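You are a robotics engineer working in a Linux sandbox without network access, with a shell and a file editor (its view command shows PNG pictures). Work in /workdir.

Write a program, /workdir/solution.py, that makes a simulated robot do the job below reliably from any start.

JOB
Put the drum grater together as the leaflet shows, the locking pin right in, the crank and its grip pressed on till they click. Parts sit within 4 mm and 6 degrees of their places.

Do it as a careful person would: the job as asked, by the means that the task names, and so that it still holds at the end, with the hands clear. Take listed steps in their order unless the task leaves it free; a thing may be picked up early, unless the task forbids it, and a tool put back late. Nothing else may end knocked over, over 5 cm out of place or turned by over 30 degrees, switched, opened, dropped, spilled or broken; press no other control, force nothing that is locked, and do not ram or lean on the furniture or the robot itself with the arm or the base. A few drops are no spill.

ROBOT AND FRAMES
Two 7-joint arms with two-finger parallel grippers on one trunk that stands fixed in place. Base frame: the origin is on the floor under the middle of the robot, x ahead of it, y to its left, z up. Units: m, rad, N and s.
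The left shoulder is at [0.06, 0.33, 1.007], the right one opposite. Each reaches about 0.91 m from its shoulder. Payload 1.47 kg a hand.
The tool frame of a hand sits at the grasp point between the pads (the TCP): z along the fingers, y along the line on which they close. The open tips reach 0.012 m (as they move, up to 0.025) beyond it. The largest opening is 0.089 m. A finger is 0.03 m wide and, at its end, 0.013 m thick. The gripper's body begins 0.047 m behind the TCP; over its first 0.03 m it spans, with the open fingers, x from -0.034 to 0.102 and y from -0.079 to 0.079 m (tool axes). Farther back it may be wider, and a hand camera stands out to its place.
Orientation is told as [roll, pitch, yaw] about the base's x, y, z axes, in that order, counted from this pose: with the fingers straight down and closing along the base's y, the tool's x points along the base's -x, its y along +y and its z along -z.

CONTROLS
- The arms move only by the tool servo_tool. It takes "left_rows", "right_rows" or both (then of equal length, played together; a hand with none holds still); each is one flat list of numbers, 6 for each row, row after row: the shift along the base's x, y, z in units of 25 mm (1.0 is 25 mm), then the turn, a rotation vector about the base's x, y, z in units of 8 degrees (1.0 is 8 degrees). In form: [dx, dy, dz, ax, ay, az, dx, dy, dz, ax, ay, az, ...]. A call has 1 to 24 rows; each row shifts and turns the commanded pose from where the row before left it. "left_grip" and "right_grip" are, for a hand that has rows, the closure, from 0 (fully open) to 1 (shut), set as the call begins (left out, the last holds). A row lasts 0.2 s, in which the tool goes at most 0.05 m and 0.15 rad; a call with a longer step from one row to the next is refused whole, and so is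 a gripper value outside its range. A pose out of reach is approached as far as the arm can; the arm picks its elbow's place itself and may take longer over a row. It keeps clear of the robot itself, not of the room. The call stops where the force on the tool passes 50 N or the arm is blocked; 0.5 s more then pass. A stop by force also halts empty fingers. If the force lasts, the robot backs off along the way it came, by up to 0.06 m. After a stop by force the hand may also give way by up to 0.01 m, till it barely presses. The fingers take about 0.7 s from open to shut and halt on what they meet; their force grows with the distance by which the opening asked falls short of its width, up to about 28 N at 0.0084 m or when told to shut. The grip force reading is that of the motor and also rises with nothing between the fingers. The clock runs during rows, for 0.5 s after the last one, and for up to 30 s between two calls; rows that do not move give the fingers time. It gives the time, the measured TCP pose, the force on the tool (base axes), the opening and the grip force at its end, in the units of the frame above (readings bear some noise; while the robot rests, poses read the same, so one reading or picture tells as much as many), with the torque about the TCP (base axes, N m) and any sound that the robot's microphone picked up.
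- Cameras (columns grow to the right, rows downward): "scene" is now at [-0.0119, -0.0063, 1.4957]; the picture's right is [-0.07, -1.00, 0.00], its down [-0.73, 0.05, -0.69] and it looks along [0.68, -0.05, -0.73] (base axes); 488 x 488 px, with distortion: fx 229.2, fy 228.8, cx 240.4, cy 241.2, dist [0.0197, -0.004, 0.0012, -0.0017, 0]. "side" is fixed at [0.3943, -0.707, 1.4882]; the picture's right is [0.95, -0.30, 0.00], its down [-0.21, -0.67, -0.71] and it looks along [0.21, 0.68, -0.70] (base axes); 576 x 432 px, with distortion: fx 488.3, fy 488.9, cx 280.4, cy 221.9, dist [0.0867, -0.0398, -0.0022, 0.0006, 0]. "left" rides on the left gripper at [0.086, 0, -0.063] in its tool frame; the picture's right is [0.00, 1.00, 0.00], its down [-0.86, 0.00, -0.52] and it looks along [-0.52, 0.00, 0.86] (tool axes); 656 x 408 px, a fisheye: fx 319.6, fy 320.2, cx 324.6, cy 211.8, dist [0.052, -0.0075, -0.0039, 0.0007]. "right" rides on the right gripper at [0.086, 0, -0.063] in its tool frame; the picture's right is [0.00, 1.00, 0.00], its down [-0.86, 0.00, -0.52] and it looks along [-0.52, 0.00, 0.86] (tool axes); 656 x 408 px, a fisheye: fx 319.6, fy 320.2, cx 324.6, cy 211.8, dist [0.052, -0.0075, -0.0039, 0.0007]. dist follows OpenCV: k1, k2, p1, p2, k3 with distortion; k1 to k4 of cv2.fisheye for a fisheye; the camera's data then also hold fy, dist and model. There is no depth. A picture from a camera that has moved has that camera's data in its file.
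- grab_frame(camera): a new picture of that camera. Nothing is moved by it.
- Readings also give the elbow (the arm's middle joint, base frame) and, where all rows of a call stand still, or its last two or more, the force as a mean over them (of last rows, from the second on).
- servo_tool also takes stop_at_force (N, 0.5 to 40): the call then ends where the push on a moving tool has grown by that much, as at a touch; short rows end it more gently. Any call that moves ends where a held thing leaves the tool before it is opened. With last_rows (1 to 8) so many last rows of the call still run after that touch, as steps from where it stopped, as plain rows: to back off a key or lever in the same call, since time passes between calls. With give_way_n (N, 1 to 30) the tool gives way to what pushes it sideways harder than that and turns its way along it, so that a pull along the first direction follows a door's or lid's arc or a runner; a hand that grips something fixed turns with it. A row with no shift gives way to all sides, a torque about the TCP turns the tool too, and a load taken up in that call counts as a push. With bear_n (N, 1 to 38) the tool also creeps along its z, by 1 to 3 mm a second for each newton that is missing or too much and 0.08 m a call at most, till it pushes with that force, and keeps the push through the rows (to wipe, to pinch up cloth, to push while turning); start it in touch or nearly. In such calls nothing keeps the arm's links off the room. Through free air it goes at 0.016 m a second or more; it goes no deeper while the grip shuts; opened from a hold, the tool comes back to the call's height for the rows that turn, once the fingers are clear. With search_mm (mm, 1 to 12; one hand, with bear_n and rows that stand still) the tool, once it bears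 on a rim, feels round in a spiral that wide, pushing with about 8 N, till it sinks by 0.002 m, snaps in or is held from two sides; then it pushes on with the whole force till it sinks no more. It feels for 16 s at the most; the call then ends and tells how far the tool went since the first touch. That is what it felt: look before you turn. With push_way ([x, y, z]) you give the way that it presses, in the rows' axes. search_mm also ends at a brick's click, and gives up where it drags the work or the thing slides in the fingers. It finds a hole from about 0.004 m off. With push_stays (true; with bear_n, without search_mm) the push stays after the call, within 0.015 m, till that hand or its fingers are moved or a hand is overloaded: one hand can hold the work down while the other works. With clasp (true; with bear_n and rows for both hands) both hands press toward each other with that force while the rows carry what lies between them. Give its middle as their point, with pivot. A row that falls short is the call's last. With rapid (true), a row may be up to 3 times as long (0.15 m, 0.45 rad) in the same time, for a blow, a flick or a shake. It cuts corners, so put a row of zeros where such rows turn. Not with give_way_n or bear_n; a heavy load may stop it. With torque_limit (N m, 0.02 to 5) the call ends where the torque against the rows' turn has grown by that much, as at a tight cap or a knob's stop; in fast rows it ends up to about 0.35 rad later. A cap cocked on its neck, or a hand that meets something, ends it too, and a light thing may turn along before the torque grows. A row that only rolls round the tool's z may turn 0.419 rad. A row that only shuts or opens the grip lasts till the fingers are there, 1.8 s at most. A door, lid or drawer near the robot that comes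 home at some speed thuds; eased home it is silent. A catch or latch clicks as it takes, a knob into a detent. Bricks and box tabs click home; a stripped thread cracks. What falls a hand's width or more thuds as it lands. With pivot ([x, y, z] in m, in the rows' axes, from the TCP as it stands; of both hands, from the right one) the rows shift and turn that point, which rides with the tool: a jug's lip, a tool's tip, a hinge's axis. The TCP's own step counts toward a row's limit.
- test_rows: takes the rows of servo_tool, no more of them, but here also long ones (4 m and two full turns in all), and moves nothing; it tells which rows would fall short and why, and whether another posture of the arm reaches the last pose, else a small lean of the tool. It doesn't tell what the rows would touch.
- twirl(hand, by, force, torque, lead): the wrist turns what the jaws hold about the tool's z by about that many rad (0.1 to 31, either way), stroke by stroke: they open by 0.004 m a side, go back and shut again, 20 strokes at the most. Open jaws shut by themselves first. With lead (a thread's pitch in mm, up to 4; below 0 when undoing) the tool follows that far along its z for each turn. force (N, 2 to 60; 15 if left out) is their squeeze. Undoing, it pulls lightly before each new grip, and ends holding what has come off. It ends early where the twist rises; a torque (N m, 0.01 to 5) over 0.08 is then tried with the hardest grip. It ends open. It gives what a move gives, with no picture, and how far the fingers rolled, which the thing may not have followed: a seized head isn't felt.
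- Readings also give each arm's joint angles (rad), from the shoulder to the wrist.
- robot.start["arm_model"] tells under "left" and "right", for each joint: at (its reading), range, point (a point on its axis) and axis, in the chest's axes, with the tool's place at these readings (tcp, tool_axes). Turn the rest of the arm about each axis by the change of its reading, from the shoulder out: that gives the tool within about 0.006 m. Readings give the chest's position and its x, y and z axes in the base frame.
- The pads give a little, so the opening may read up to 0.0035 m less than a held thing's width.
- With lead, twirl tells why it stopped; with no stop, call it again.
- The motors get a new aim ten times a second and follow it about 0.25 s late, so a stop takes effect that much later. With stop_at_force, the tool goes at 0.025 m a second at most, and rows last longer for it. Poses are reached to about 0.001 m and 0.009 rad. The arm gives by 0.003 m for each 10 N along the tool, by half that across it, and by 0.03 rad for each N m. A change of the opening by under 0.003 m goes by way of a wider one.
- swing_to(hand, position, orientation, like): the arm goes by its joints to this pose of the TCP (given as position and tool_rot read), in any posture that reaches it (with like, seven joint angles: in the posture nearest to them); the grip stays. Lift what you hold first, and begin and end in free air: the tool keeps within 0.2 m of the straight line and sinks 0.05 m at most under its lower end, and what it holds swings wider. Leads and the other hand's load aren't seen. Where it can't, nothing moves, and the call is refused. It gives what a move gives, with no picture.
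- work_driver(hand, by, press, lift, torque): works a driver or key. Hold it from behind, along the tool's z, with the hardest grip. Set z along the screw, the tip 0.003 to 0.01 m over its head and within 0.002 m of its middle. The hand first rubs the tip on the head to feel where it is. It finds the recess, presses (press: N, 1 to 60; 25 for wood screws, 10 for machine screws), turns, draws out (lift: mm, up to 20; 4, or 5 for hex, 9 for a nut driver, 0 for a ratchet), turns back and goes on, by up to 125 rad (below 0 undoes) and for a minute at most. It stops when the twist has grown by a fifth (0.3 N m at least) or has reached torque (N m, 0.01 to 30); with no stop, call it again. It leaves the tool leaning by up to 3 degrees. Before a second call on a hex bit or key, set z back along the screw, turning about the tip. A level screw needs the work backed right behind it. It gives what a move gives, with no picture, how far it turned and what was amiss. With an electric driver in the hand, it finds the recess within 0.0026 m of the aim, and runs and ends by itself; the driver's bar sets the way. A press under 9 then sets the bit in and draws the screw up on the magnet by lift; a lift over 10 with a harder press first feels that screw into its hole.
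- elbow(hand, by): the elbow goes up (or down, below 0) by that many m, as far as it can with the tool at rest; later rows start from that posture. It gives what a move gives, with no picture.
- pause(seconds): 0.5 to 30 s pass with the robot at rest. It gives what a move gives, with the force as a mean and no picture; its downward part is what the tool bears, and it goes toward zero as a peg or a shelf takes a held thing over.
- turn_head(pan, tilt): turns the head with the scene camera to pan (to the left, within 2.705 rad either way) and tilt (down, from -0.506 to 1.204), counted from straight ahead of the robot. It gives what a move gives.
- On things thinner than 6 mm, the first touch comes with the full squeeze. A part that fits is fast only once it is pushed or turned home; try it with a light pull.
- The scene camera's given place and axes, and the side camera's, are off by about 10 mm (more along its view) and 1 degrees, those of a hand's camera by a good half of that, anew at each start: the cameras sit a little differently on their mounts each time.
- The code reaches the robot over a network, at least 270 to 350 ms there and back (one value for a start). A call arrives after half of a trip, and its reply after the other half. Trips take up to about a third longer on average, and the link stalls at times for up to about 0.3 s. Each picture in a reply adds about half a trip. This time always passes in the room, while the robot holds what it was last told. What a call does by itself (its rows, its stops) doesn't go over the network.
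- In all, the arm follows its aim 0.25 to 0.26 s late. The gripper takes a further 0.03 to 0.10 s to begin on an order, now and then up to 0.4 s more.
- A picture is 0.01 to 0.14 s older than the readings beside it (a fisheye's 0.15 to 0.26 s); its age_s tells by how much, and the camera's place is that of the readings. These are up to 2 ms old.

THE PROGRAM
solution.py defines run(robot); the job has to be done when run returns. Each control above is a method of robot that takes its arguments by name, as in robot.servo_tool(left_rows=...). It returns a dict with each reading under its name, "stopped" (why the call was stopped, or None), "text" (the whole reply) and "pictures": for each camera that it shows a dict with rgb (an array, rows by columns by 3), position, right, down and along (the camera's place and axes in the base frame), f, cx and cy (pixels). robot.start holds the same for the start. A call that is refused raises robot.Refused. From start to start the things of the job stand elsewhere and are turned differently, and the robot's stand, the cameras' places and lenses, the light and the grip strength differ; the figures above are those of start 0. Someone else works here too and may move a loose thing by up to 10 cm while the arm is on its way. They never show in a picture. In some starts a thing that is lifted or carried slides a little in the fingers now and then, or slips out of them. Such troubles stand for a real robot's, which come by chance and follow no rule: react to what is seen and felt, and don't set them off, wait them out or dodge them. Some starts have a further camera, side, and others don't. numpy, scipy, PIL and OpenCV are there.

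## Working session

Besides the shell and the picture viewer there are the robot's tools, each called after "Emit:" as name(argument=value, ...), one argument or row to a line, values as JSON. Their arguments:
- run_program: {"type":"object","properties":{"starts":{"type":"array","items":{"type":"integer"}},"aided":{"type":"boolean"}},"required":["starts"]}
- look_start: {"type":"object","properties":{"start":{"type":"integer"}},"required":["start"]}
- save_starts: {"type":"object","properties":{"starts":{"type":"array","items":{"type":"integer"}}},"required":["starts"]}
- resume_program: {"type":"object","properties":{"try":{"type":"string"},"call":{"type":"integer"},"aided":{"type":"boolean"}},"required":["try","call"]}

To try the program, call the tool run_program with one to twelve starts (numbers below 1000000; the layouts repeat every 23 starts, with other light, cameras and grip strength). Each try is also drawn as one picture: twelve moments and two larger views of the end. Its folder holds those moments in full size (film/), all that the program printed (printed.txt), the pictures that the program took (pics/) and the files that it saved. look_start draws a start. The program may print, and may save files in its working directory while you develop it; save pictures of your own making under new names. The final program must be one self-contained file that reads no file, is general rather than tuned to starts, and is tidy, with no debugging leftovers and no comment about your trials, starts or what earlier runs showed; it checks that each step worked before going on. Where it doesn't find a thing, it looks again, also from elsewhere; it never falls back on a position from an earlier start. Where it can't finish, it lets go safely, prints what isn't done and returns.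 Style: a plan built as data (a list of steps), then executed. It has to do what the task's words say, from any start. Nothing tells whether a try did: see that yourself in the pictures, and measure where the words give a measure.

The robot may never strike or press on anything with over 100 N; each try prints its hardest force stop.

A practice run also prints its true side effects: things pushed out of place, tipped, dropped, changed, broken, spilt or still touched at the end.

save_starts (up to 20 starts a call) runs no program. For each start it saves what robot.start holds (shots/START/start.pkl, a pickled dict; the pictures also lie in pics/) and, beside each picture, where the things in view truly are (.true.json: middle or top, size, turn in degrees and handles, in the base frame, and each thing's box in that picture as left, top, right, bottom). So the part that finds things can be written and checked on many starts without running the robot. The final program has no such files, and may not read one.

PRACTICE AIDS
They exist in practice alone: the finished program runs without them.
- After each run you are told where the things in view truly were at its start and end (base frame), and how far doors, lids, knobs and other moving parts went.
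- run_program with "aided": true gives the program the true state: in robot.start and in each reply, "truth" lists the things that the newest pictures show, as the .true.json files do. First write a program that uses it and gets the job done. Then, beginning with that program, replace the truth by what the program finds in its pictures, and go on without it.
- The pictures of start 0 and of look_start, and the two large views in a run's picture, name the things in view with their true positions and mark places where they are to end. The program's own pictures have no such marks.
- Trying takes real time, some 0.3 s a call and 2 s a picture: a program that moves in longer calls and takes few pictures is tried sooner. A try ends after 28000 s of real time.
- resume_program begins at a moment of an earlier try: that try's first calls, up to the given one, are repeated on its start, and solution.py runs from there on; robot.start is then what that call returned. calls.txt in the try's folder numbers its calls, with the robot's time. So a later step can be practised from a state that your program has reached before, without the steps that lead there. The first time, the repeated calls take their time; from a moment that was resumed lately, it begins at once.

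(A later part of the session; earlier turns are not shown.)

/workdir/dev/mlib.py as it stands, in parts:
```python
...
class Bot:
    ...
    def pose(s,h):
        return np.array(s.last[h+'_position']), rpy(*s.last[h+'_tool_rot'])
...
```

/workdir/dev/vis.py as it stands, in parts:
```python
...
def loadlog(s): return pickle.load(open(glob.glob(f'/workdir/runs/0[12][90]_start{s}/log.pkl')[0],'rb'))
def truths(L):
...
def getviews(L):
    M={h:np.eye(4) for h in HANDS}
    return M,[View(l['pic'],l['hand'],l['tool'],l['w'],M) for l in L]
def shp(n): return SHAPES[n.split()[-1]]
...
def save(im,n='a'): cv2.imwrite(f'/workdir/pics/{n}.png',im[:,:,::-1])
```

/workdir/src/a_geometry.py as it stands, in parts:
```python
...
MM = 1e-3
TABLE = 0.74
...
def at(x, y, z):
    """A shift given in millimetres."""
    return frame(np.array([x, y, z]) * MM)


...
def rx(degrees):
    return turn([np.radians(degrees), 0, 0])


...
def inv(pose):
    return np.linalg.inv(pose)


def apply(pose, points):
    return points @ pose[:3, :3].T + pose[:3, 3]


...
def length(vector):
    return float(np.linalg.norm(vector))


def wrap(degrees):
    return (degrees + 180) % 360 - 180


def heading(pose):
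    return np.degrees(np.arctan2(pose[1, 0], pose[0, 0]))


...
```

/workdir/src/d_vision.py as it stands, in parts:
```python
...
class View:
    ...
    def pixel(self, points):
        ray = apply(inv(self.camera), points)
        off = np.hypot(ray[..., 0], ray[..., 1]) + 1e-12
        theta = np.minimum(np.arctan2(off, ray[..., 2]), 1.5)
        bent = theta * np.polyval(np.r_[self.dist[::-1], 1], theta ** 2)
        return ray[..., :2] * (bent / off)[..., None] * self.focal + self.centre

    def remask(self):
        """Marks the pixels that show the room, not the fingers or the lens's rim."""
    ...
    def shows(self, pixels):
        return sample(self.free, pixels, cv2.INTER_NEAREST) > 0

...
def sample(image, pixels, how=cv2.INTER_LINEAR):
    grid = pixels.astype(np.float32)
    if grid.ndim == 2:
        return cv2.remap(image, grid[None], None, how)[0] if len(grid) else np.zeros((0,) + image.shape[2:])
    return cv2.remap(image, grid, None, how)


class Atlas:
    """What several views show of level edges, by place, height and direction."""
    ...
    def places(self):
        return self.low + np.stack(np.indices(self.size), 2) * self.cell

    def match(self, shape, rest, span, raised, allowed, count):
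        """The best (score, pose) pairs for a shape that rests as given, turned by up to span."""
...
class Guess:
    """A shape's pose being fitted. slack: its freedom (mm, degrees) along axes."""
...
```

View /workdir/pics/layouts.png

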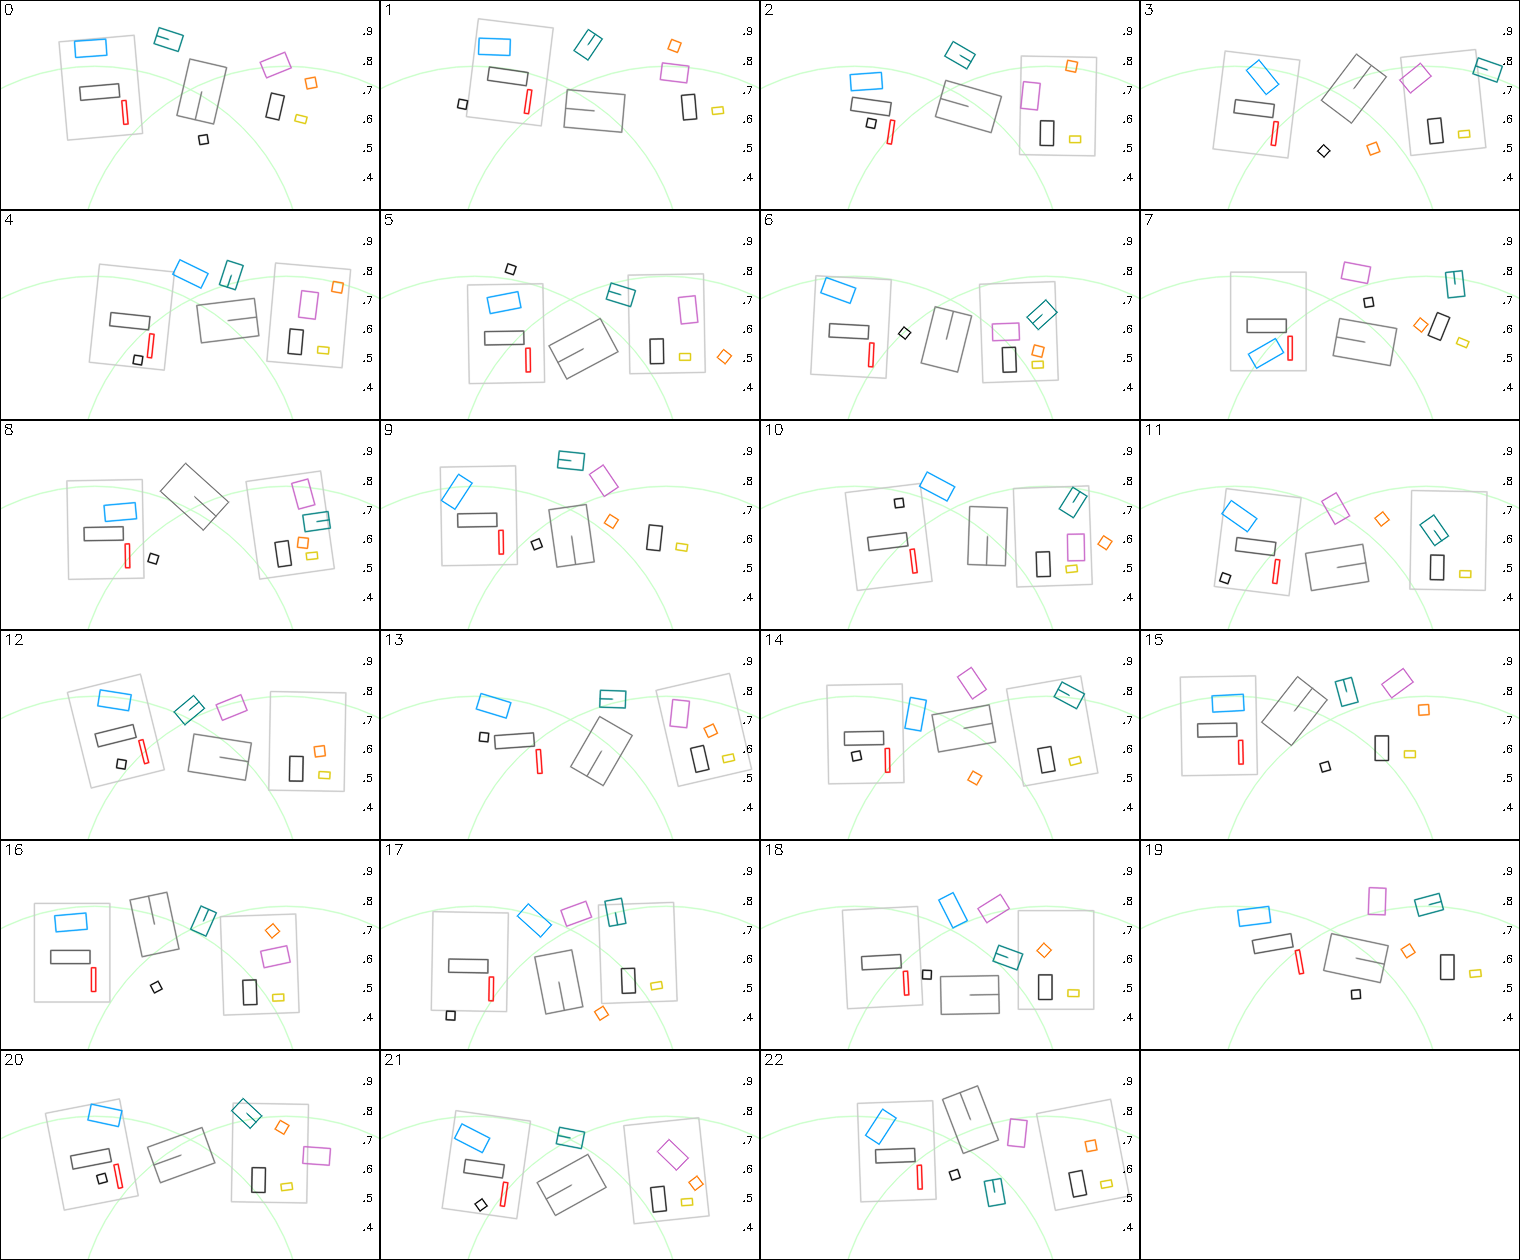

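View /workdir/pics/a.png

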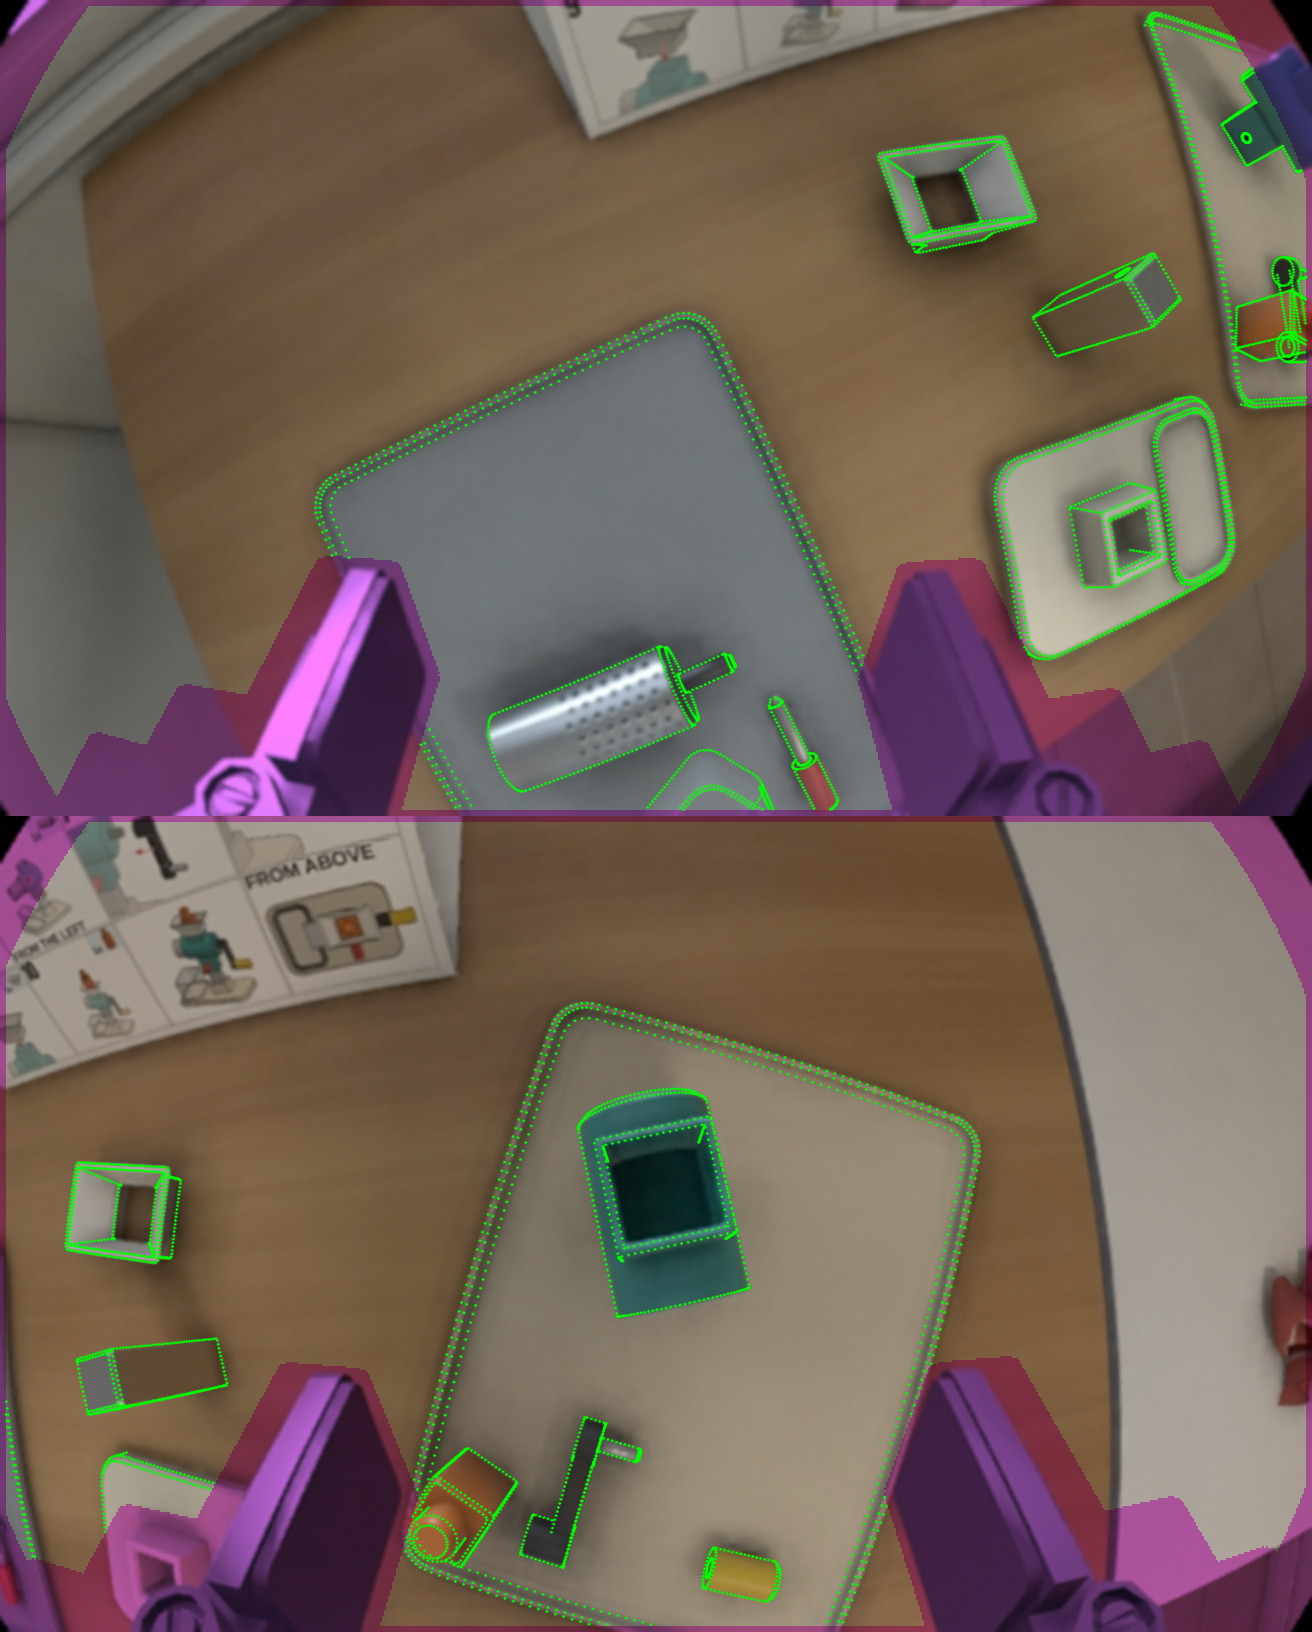

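```bash
cd /workdir/dev; cat > t2.py <<'E'
from vis import *
for s in map(int,sys.argv[1:]):
    L=loadlog(s); M,V=getviews(L); X=truths(L); t=time.time()
    A=Atlas(V,(0.3,-0.75),(1.0,0.65),0.005); t1=time.time()-t
    flat=np.zeros(A.size,bool); ok=np.ones(A.size)
    out=[]
    for n,span,k in (('foot',360,3),('tray',180,3)):
        for sc,P in A.match(SHAPES[n],np.eye(4),span,flat,ok,k):
            e=min(((length((P-x)[:2,3])*1e3,(wrap(heading(P)-heading(x))+90)%180-90 if n=='tray' else wrap(heading(P)-heading(x))) for m,x in X.items() if m.endswith(n)))
            out.append(f'{n} {sc:.2f} {e[0]:.0f}mm {e[1]:.0f}')
    print(s,f'{t1:.1f} {time.time()-t:.1f}',' | '.join(out))
E
python t2.py $(seq 23 45)
```

```text
23 4.2 4.8 foot 0.31 8mm -1 | foot 0.22 398mm 106 | foot 0.21 71mm -1 | tray 0.41 4mm 1 | tray 0.41 11mm 2 | tray 0.25 147mm 14
24 3.9 4.5 foot 0.37 3mm 2 | foot 0.25 83mm -180 | foot 0.22 406mm 85 | tray 0.40 4mm 2 | tray 0.38 9mm 0 | tray 0.26 145mm -83
25 3.6 4.3 foot 0.33 3mm -3 | foot 0.23 392mm 100 | foot 0.21 65mm -3 | tray 0.44 6mm 1 | tray 0.36 6mm -0 | tray 0.25 295mm -82
26 3.8 4.4 foot 0.34 7mm 1 | foot 0.20 52mm 84 | foot 0.19 381mm -50 | tray 0.43 6mm -0 | tray 0.35 6mm 1 | tray 0.26 141mm -83
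27 3.8 4.4 foot 0.36 3mm -0 | foot 0.24 67mm 178 | foot 0.21 320mm -12 | tray 0.43 5mm 1 | tray 0.42 2mm -0 | tray 0.35 311mm -84
28 3.5 4.1 foot 0.36 5mm -3 | foot 0.22 63mm -3 | foot 0.22 284mm -27 | tray 0.45 4mm 0 | tray 0.39 7mm 0 | tray 0.26 260mm 0
29 3.5 4.1 foot 0.35 2mm 2 | foot 0.23 56mm -2 | foot 0.22 300mm -77 | tray 0.43 6mm -0 | tray 0.43 4mm 1 | tray 0.32 295mm 88
30 3.5 4.0 foot 0.36 9mm -1 | foot 0.24 370mm -167 | foot 0.23 301mm 11 | tray 0.51 4mm -1 | tray 0.36 5mm -0 | tray 0.29 250mm -1
31 3.5 4.1 foot 0.33 4mm 1 | foot 0.23 402mm 41 | foot 0.23 309mm 136 | tray 0.47 7mm 0 | tray 0.33 8mm 2 | tray 0.27 123mm 89
32 4.1 4.9 foot 0.33 6mm -2 | foot 0.22 69mm -2 | foot 0.21 357mm 81 | tray 0.43 9mm 0 | tray 0.42 2mm 1 | tray 0.29 251mm 2
33 4.1 4.7 foot 0.37 4mm 0 | foot 0.23 68mm 0 | foot 0.21 382mm 95 | tray 0.42 6mm -2 | tray 0.34 7mm 1 | tray 0.29 275mm -6
34 3.7 4.4 foot 0.36 3mm 2 | foot 0.22 58mm -6 | foot 0.22 68mm -2 | tray 0.43 4mm 2 | tray 0.39 2mm 2 | tray 0.27 322mm -77
35 3.4 4.0 foot 0.38 6mm 0 | foot 0.25 64mm 4 | foot 0.22 338mm 8 | tray 0.45 5mm 2 | tray 0.44 3mm -0 | tray 0.27 259mm -0
36 3.8 4.4 foot 0.30 3mm -4 | foot 0.22 327mm 123 | foot 0.21 67mm 8 | tray 0.45 2mm 1 | tray 0.36 4mm 1 | tray 0.25 152mm 86
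37 3.5 4.2 foot 0.36 1mm 1 | foot 0.25 70mm 175 | foot 0.24 398mm -7 | tray 0.49 2mm 0 | tray 0.34 6mm -0 | tray 0.27 262mm 0
38 3.4 3.9 foot 0.32 4mm -2 | foot 0.22 238mm 129 | foot 0.21 301mm -49 | tray 0.46 2mm 0 | tray 0.38 8mm 1 | tray 0.33 307mm 89
39 3.5 4.0 foot 0.36 3mm -0 | foot 0.24 59mm 174 | foot 0.24 251mm 79 | tray 0.42 9mm 1 | tray 0.39 1mm -1 | tray 0.25 321mm -90
40 3.3 3.9 foot 0.36 1mm -1 | foot 0.22 309mm 78 | foot 0.22 64mm -5 | tray 0.42 6mm 2 | tray 0.41 3mm 1 | tray 0.29 300mm -89
41 3.4 4.1 foot 0.41 3mm -2 | foot 0.26 63mm 2 | foot 0.25 117mm 180 | tray 0.45 2mm 0 | tray 0.40 1mm -1 | tray 0.28 310mm -90
42 3.4 4.0 foot 0.36 5mm -1 | foot 0.21 58mm -1 | foot 0.20 384mm -72 | tray 0.40 4mm -0 | tray 0.38 5mm 1 | tray 0.27 257mm -7
43 3.4 4.0 foot 0.35 14mm 1 | foot 0.24 76mm 175 | foot 0.21 285mm 159 | tray 0.38 6mm 3 | tray 0.33 3mm -0 | tray 0.26 316mm -87
44 3.4 4.0 foot 0.31 2mm -4 | foot 0.21 383mm 47 | foot 0.21 72mm 4 | tray 0.43 8mm 1 | tray 0.40 4mm 1 | tray 0.27 155mm -82
45 3.3 4.0 foot 0.39 4mm -1 | foot 0.23 60mm 173 | foot 0.22 358mm -108 | tray 0.48 4mm -1 | tray 0.36 3mm 1 | tray 0.28 157mm 88
```

```bash
cd /workdir/dev; cat > t3.py <<'E'
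from vis import *
T=[]
for s in range(23,47):
    if s>45: T.append(T[-1]*0); continue
    L=loadlog(s); im=np.hstack([L[2]['pic']['rgb'],L[7]['pic']['rgb']]) if 0 else L[5]['pic']['rgb']
    im=cv2.resize(np.asarray(im,np.uint8),(400,249),interpolation=cv2.INTER_AREA); cv2.putText(im,str(s),(4,16),0,.6,(0,255,0),2); T.append(im)
save(np.vstack([np.hstack(T[i:i+4]) for i in range(0,24,4)]))
E
python t3.py
```

```text
(no output)
```

View /workdir/pics/a.png

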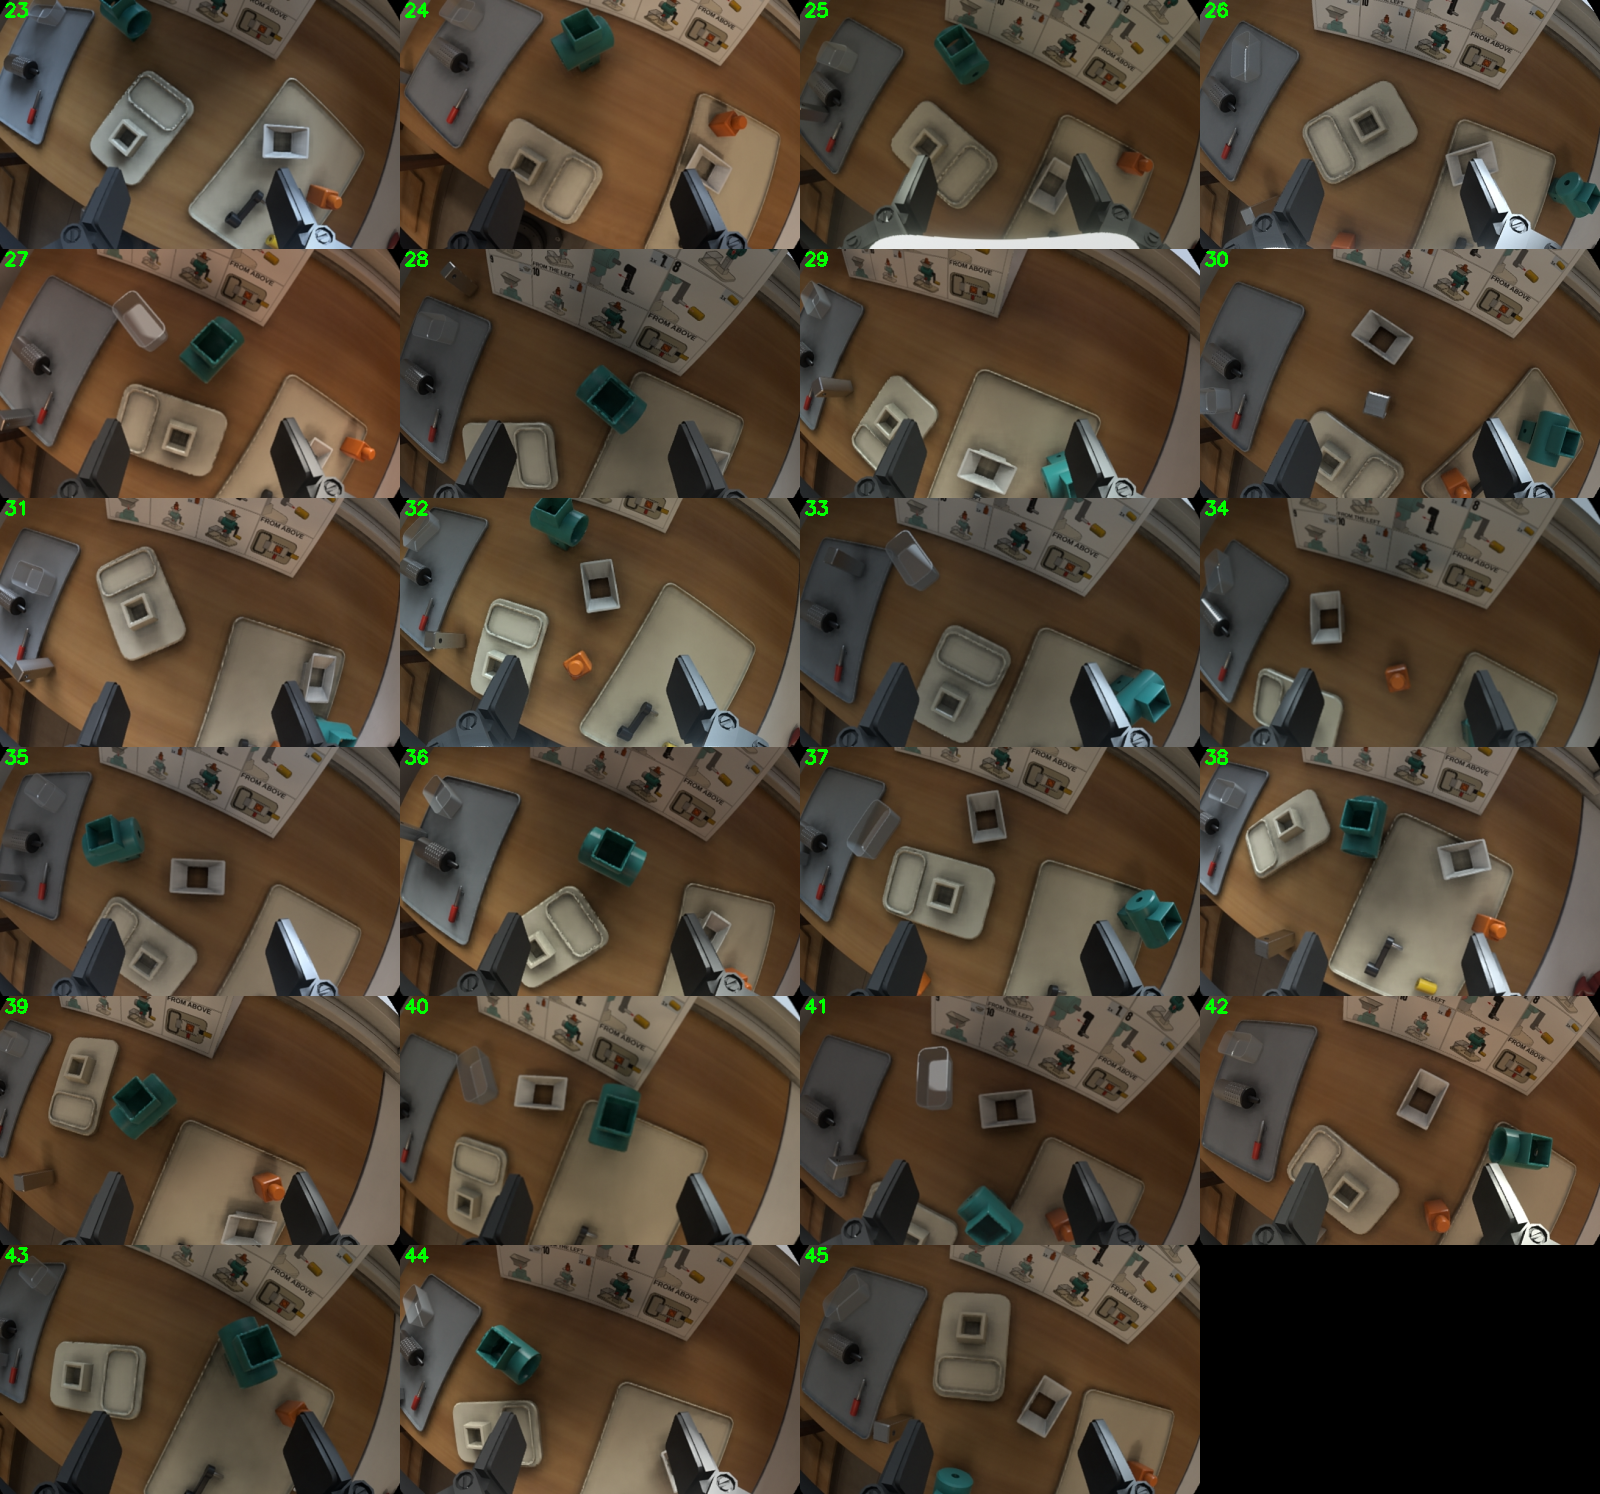

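```bash
cd /workdir/dev; cat > t4.py <<'E'
from vis import *
RESTS={'tub':(np.eye(4),180),'column':(np.eye(4),90),'housing':(np.eye(4),360),'hopper':(np.eye(4),180),'pusher':(np.eye(4),90),
 'pin':(at(0,0,7.6),360),'drum':(at(0,0,23.4),360),'crank':(at(0,0,11.7)@rx(90),360),'grip':(at(0,0,11.7),180)}
def inside(P,pts,m=0):
    q=apply(inv(P),np.concatenate([pts,np.full(pts.shape[:-1]+(1,),TABLE)],-1)); return (abs(q[...,0])<.127+m)&(abs(q[...,1])<.167+m)
def calib(V,M):
    A=Atlas(V,(0.3,-0.75),(1.0,0.65),0.005); flat=np.zeros(A.size,bool); ok=np.ones(A.size)
    G=[Guess(SHAPES[n],P,V) for n,span,k in (('foot',360,1),('tray',180,2)) for sc,P in A.match(SHAPES[n],np.eye(4),span,flat,ok,k)]
    fit(G,(8,8,6,4,3,2,1.5),M)
    for v in V: v.remask()
    return G
if __name__=='__main__':
  for s in map(int,sys.argv[1:]):
    L=loadlog(s); M,V=getviews(L); X=truths(L); t=time.time()
    G=calib(V,M); far=max(g.pose[0,3] for g in G[1:])+0.2
    A=Atlas(V,(0.33,-0.68),(far,0.58),0.0025); pl=A.places(); raised=inside(G[1].pose,pl)|inside(G[2].pose,pl); ok=np.ones(A.size)
    out=[]
    for n,(rest,span) in RESTS.items():
        C=A.match(SHAPES[n],rest,span,raised,ok,12)
        e=[length((P-X[n])[:2,3])*1e3 for sc,P in C]; k=int(np.argmin(e)); oth=max(sc for (sc,P),d in zip(C,e) if d>e[k])
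        out.append(f'{n[:3]} #{k} {C[k][0]:.2f}/{oth:.2f} {e[k]:.0f}')
    print(s,f'{time.time()-t:.0f}s',' | '.join(out),flush=True)
E
(python t4.py $(seq 23 33) > /tmp/a.txt &  python t4.py $(seq 34 45) > /tmp/b.txt; wait); cat /tmp/a.txt /tmp/b.txt
```

```text
23 20s tub #0 0.49/0.29 1 | col #0 0.42/0.34 1 | hou #0 0.34/0.24 2 | hop #0 0.49/0.33 1 | pus #0 0.36/0.26 1 | pin #11 0.41/0.45 2 | dru #0 0.35/0.34 1 | cra #1 0.34/0.35 2 | gri #0 0.41/0.37 4
24 18s tub #0 0.47/0.26 2 | col #0 0.41/0.29 2 | hou #0 0.35/0.24 2 | hop #0 0.46/0.27 2 | pus #0 0.32/0.24 1 | pin #0 0.41/0.41 2 | dru #0 0.30/0.29 1 | cra #0 0.39/0.32 2 | gri #0 0.44/0.37 3
25 16s tub #0 0.44/0.30 1 | col #0 0.36/0.33 3 | hou #0 0.37/0.25 4 | hop #0 0.49/0.28 1 | pus #0 0.32/0.27 0 | pin #5 0.43/0.44 560 | dru #0 0.35/0.29 2 | cra #0 0.38/0.32 2 | gri #0 0.49/0.36 0
26 17s tub #0 0.47/0.24 1 | col #0 0.46/0.29 1 | hou #0 0.35/0.23 2 | hop #0 0.42/0.25 1 | pus #0 0.35/0.25 1 | pin #8 0.42/0.46 1 | dru #0 0.35/0.29 2 | cra #0 0.37/0.33 2 | gri #0 0.43/0.37 1
27 16s tub #0 0.52/0.34 3 | col #0 0.38/0.33 1 | hou #0 0.39/0.28 2 | hop #0 0.48/0.27 2 | pus #0 0.32/0.27 3 | pin #10 0.40/0.42 2 | dru #0 0.37/0.29 3 | cra #0 0.38/0.32 1 | gri #0 0.44/0.35 3
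28 17s tub #0 0.43/0.34 2 | col #0 0.39/0.29 3 | hou #0 0.38/0.26 2 | hop #0 0.47/0.27 2 | pus #0 0.30/0.26 3 | pin #0 0.45/0.45 2 | dru #0 0.39/0.27 2 | cra #0 0.38/0.32 2 | gri #0 0.45/0.36 2
29 16s tub #0 0.49/0.29 1 | col #0 0.42/0.27 1 | hou #0 0.39/0.24 2 | hop #0 0.51/0.31 3 | pus #0 0.35/0.24 1 | pin #10 0.41/0.45 1 | dru #0 0.36/0.32 4 | cra #0 0.39/0.34 1 | gri #1 0.40/0.40 1
30 16s tub #0 0.46/0.32 1 | col #0 0.44/0.31 1 | hou #0 0.43/0.25 0 | hop #0 0.48/0.29 3 | pus #0 0.32/0.25 3 | pin #0 0.43/0.42 1 | dru #0 0.36/0.28 1 | cra #0 0.39/0.34 2 | gri #0 0.45/0.36 2
31 15s tub #0 0.50/0.29 2 | col #0 0.45/0.29 1 | hou #0 0.40/0.26 3 | hop #0 0.42/0.28 4 | pus #0 0.33/0.27 2 | pin #5 0.42/0.44 0 | dru #0 0.37/0.35 4 | cra #0 0.36/0.34 0 | gri #1 0.35/0.39 1
32 17s tub #0 0.47/0.27 1 | col #0 0.44/0.31 1 | hou #0 0.33/0.25 1 | hop #0 0.46/0.30 1 | pus #0 0.37/0.23 1 | pin #1 0.44/0.44 1 | dru #0 0.38/0.33 1 | cra #0 0.37/0.35 3 | gri #0 0.45/0.37 1
33 15s tub #0 0.36/0.34 2 | col #0 0.44/0.33 2 | hou #0 0.38/0.27 1 | hop #0 0.48/0.32 1 | pus #0 0.30/0.28 0 | pin #6 0.41/0.43 1 | dru #0 0.36/0.33 2 | cra #0 0.37/0.35 1 | gri #0 0.42/0.37 0
34 19s tub #0 0.45/0.26 1 | col #0 0.39/0.26 1 | hou #0 0.38/0.26 2 | hop #0 0.50/0.27 2 | pus #0 0.34/0.23 3 | pin #11 0.40/0.43 473 | dru #0 0.35/0.28 1 | cra #0 0.37/0.32 3 | gri #0 0.43/0.37 4
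35 18s tub #0 0.45/0.32 2 | col #0 0.40/0.28 1 | hou #0 0.42/0.22 2 | hop #0 0.52/0.26 2 | pus #0 0.36/0.25 1 | pin #11 0.42/0.45 694 | dru #0 0.32/0.29 1 | cra #0 0.39/0.33 0 | gri #0 0.44/0.35 2
36 16s tub #0 0.48/0.35 3 | col #0 0.44/0.29 2 | hou #0 0.42/0.29 1 | hop #0 0.50/0.28 1 | pus #0 0.37/0.26 1 | pin #9 0.43/0.46 81 | dru #0 0.37/0.34 1 | cra #0 0.37/0.34 1 | gri #0 0.38/0.37 2
37 18s tub #0 0.50/0.28 0 | col #0 0.36/0.32 2 | hou #0 0.35/0.24 3 | hop #0 0.40/0.27 1 | pus #0 0.36/0.25 2 | pin #2 0.44/0.44 1 | dru #0 0.36/0.33 2 | cra #0 0.34/0.33 2 | gri #0 0.41/0.37 3
38 18s tub #0 0.52/0.34 1 | col #0 0.44/0.28 1 | hou #0 0.38/0.29 3 | hop #0 0.43/0.28 1 | pus #0 0.34/0.24 3 | pin #10 0.43/0.48 525 | dru #0 0.38/0.31 4 | cra #0 0.41/0.33 1 | gri #0 0.45/0.38 2
39 17s tub #0 0.46/0.26 3 | col #0 0.44/0.29 3 | hou #0 0.40/0.22 1 | hop #0 0.45/0.28 1 | pus #0 0.31/0.28 0 | pin #0 0.46/0.45 1 | dru #0 0.34/0.26 1 | cra #0 0.40/0.32 0 | gri #0 0.45/0.37 3
40 16s tub #0 0.49/0.34 1 | col #0 0.43/0.26 1 | hou #0 0.39/0.26 3 | hop #0 0.52/0.28 3 | pus #0 0.35/0.25 2 | pin #4 0.43/0.46 2 | dru #0 0.37/0.30 1 | cra #0 0.40/0.32 3 | gri #0 0.47/0.40 3
41 15s tub #0 0.39/0.29 1 | col #0 0.45/0.27 2 | hou #0 0.44/0.25 1 | hop #0 0.43/0.29 2 | pus #0 0.34/0.25 2 | pin #11 0.41/0.43 3 | dru #0 0.35/0.30 1 | cra #0 0.40/0.37 2 | gri #0 0.48/0.36 3
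42 15s tub #0 0.44/0.28 1 | col #0 0.43/0.26 3 | hou #0 0.39/0.24 3 | hop #0 0.53/0.27 1 | pus #0 0.30/0.25 2 | pin #3 0.40/0.42 2 | dru #0 0.35/0.29 1 | cra #0 0.40/0.33 3 | gri #0 0.46/0.38 1
43 17s tub #0 0.45/0.27 1 | col #0 0.40/0.29 0 | hou #0 0.39/0.22 1 | hop #0 0.50/0.28 0 | pus #0 0.31/0.25 1 | pin #11 0.41/0.47 145 | dru #0 0.35/0.30 3 | cra #0 0.41/0.32 2 | gri #0 0.47/0.39 2
44 15s tub #0 0.50/0.28 2 | col #0 0.36/0.31 2 | hou #0 0.41/0.24 0 | hop #0 0.47/0.29 2 | pus #0 0.31/0.25 1 | pin #5 0.41/0.44 259 | dru #0 0.34/0.31 3 | cra #0 0.34/0.32 2 | gri #0 0.39/0.37 1
45 12s tub #0 0.42/0.27 1 | col #0 0.45/0.27 0 | hou #0 0.41/0.22 1 | hop #0 0.52/0.30 1 | pus #0 0.35/0.27 1 | pin #0 0.44/0.41 1 | dru #0 0.39/0.30 2 | cra #0 0.36/0.33 2 | gri #0 0.39/0.37 0
```

```bash
cd /workdir/dev; cat > t5.py <<'E'
from vis import *
import t4
P={'pin':[(-35,0,0),(-25,0,0),(-15,0,0)],'grip':[(0,0,0),(8,0,0)],'pusher':[(0,0,70),(0,0,30)],'housing':[(25,0,66),(-25,0,66),(0,0,100)],'crank':[(-5,0,0),(-10,0,31)],'hopper':[(35,0,26)],'foot':[(70,0,16)],'column':[(0,0,60)],'drum':[(-30,0,0)]}
D={k:[] for k in list(P)+['wood','tray']}; CAL={}
for s in range(23,46):
    L=loadlog(s); M,V=getviews(L); X=truths(L)
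    G=[Guess(shp(n),x,V,slack=(.3,.3,.01,.01,.01,.5)) for n,x in X.items()]; fit(G,(8,6,4,3,2,1.3),M); CAL[s]=M
    for v in V:
        v.remask()
        for n,p in P.items():
            px=v.pixel(apply(X[n],np.array(p)*MM)); px=px[v.shows(px)]
            if len(px) and length((X[n][:3,3]-v.eye)[:2])<.3: D[n]+=list(sample(v.rgb,px))
        px=v.pixel(np.c_[np.random.uniform(.5,.8,12),np.random.uniform(-.1,.05,12),np.full(12,.74)]); D['wood']+=list(sample(v.rgb,px[v.shows(px)]))
pickle.dump(CAL,open('cal.pkl','wb'))
im=np.full((700,1400,3),255,np.uint8)
for k,(n,d) in enumerate(D.items()):
    if not d: continue
    d=np.array(d)+8; a=np.log(d[:,0]/d[:,1]); b=np.log(d[:,2]/d[:,1]); l=d.mean(1)
    print(n,len(d),np.percentile(a,[5,25,50,75,95]),np.percentile(b,[5,25,50,75,95]),np.percentile(l,[5,50,95]))
    col=[(255,0,0),(200,200,0),(255,140,0),(0,160,160),(0,0,0),(200,0,200),(180,180,180),(0,0,255),(0,200,0),(120,70,20)][k]
    for x,y,z in zip(a,b,l): cv2.circle(im,(int(300+x*250),int(250-y*250)),1,col,-1);  cv2.circle(im,(int(1000+x*250),int(690-np.log(z/10)*200)),1,col,-1)
save(im)
E
python t5.py
```

```text
pin 238 [0.83 0.94 1.01 1.07 1.13] [-0.2  -0.15 -0.12 -0.09 -0.04] [ 55.74  92.86 124.49]
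grip 117 [0.16 0.2  0.24 0.27 0.3 ] [-1.46 -1.33 -1.25 -1.15 -0.98] [ 81.93 109.09 144.84]
pusher 132 [0.55 0.61 0.65 0.69 0.75] [-1.   -0.91 -0.83 -0.74 -0.52] [ 50.78  84.39 130.83]
housing 197 [-0.96 -0.82 -0.67 -0.57 -0.25] [-0.21 -0.14 -0.09 -0.05  0.  ] [17.1  48.52 90.77]
crank 149 [-0.04  0.    0.05  0.09  0.14] [-0.16 -0.09 -0.03  0.    0.07] [31.27 45.98 70.2 ]
hopper 72 [-0.05  0.01  0.03  0.08  0.12] [-0.15 -0.11 -0.07 -0.04  0.  ] [ 90.42 127.83 208.9 ]
foot 85 [0.   0.02 0.05 0.08 0.12] [-0.2  -0.16 -0.13 -0.12 -0.08] [ 90.18 131.27 216.44]
column 77 [-0.06 -0.01  0.06  0.19  0.31] [-0.42 -0.23 -0.09 -0.01  0.05] [ 56.49  89.01 139.92]
drum 76 [-0.05 -0.01  0.02  0.06  0.12] [-0.18 -0.1  -0.03  0.01  0.05] [ 79.5  113.43 165.2 ]
wood 2461 [-0.02  0.07  0.25  0.3   0.35] [-0.48 -0.43 -0.38 -0.16 -0.07] [ 51.31  93.7  183.18]
```

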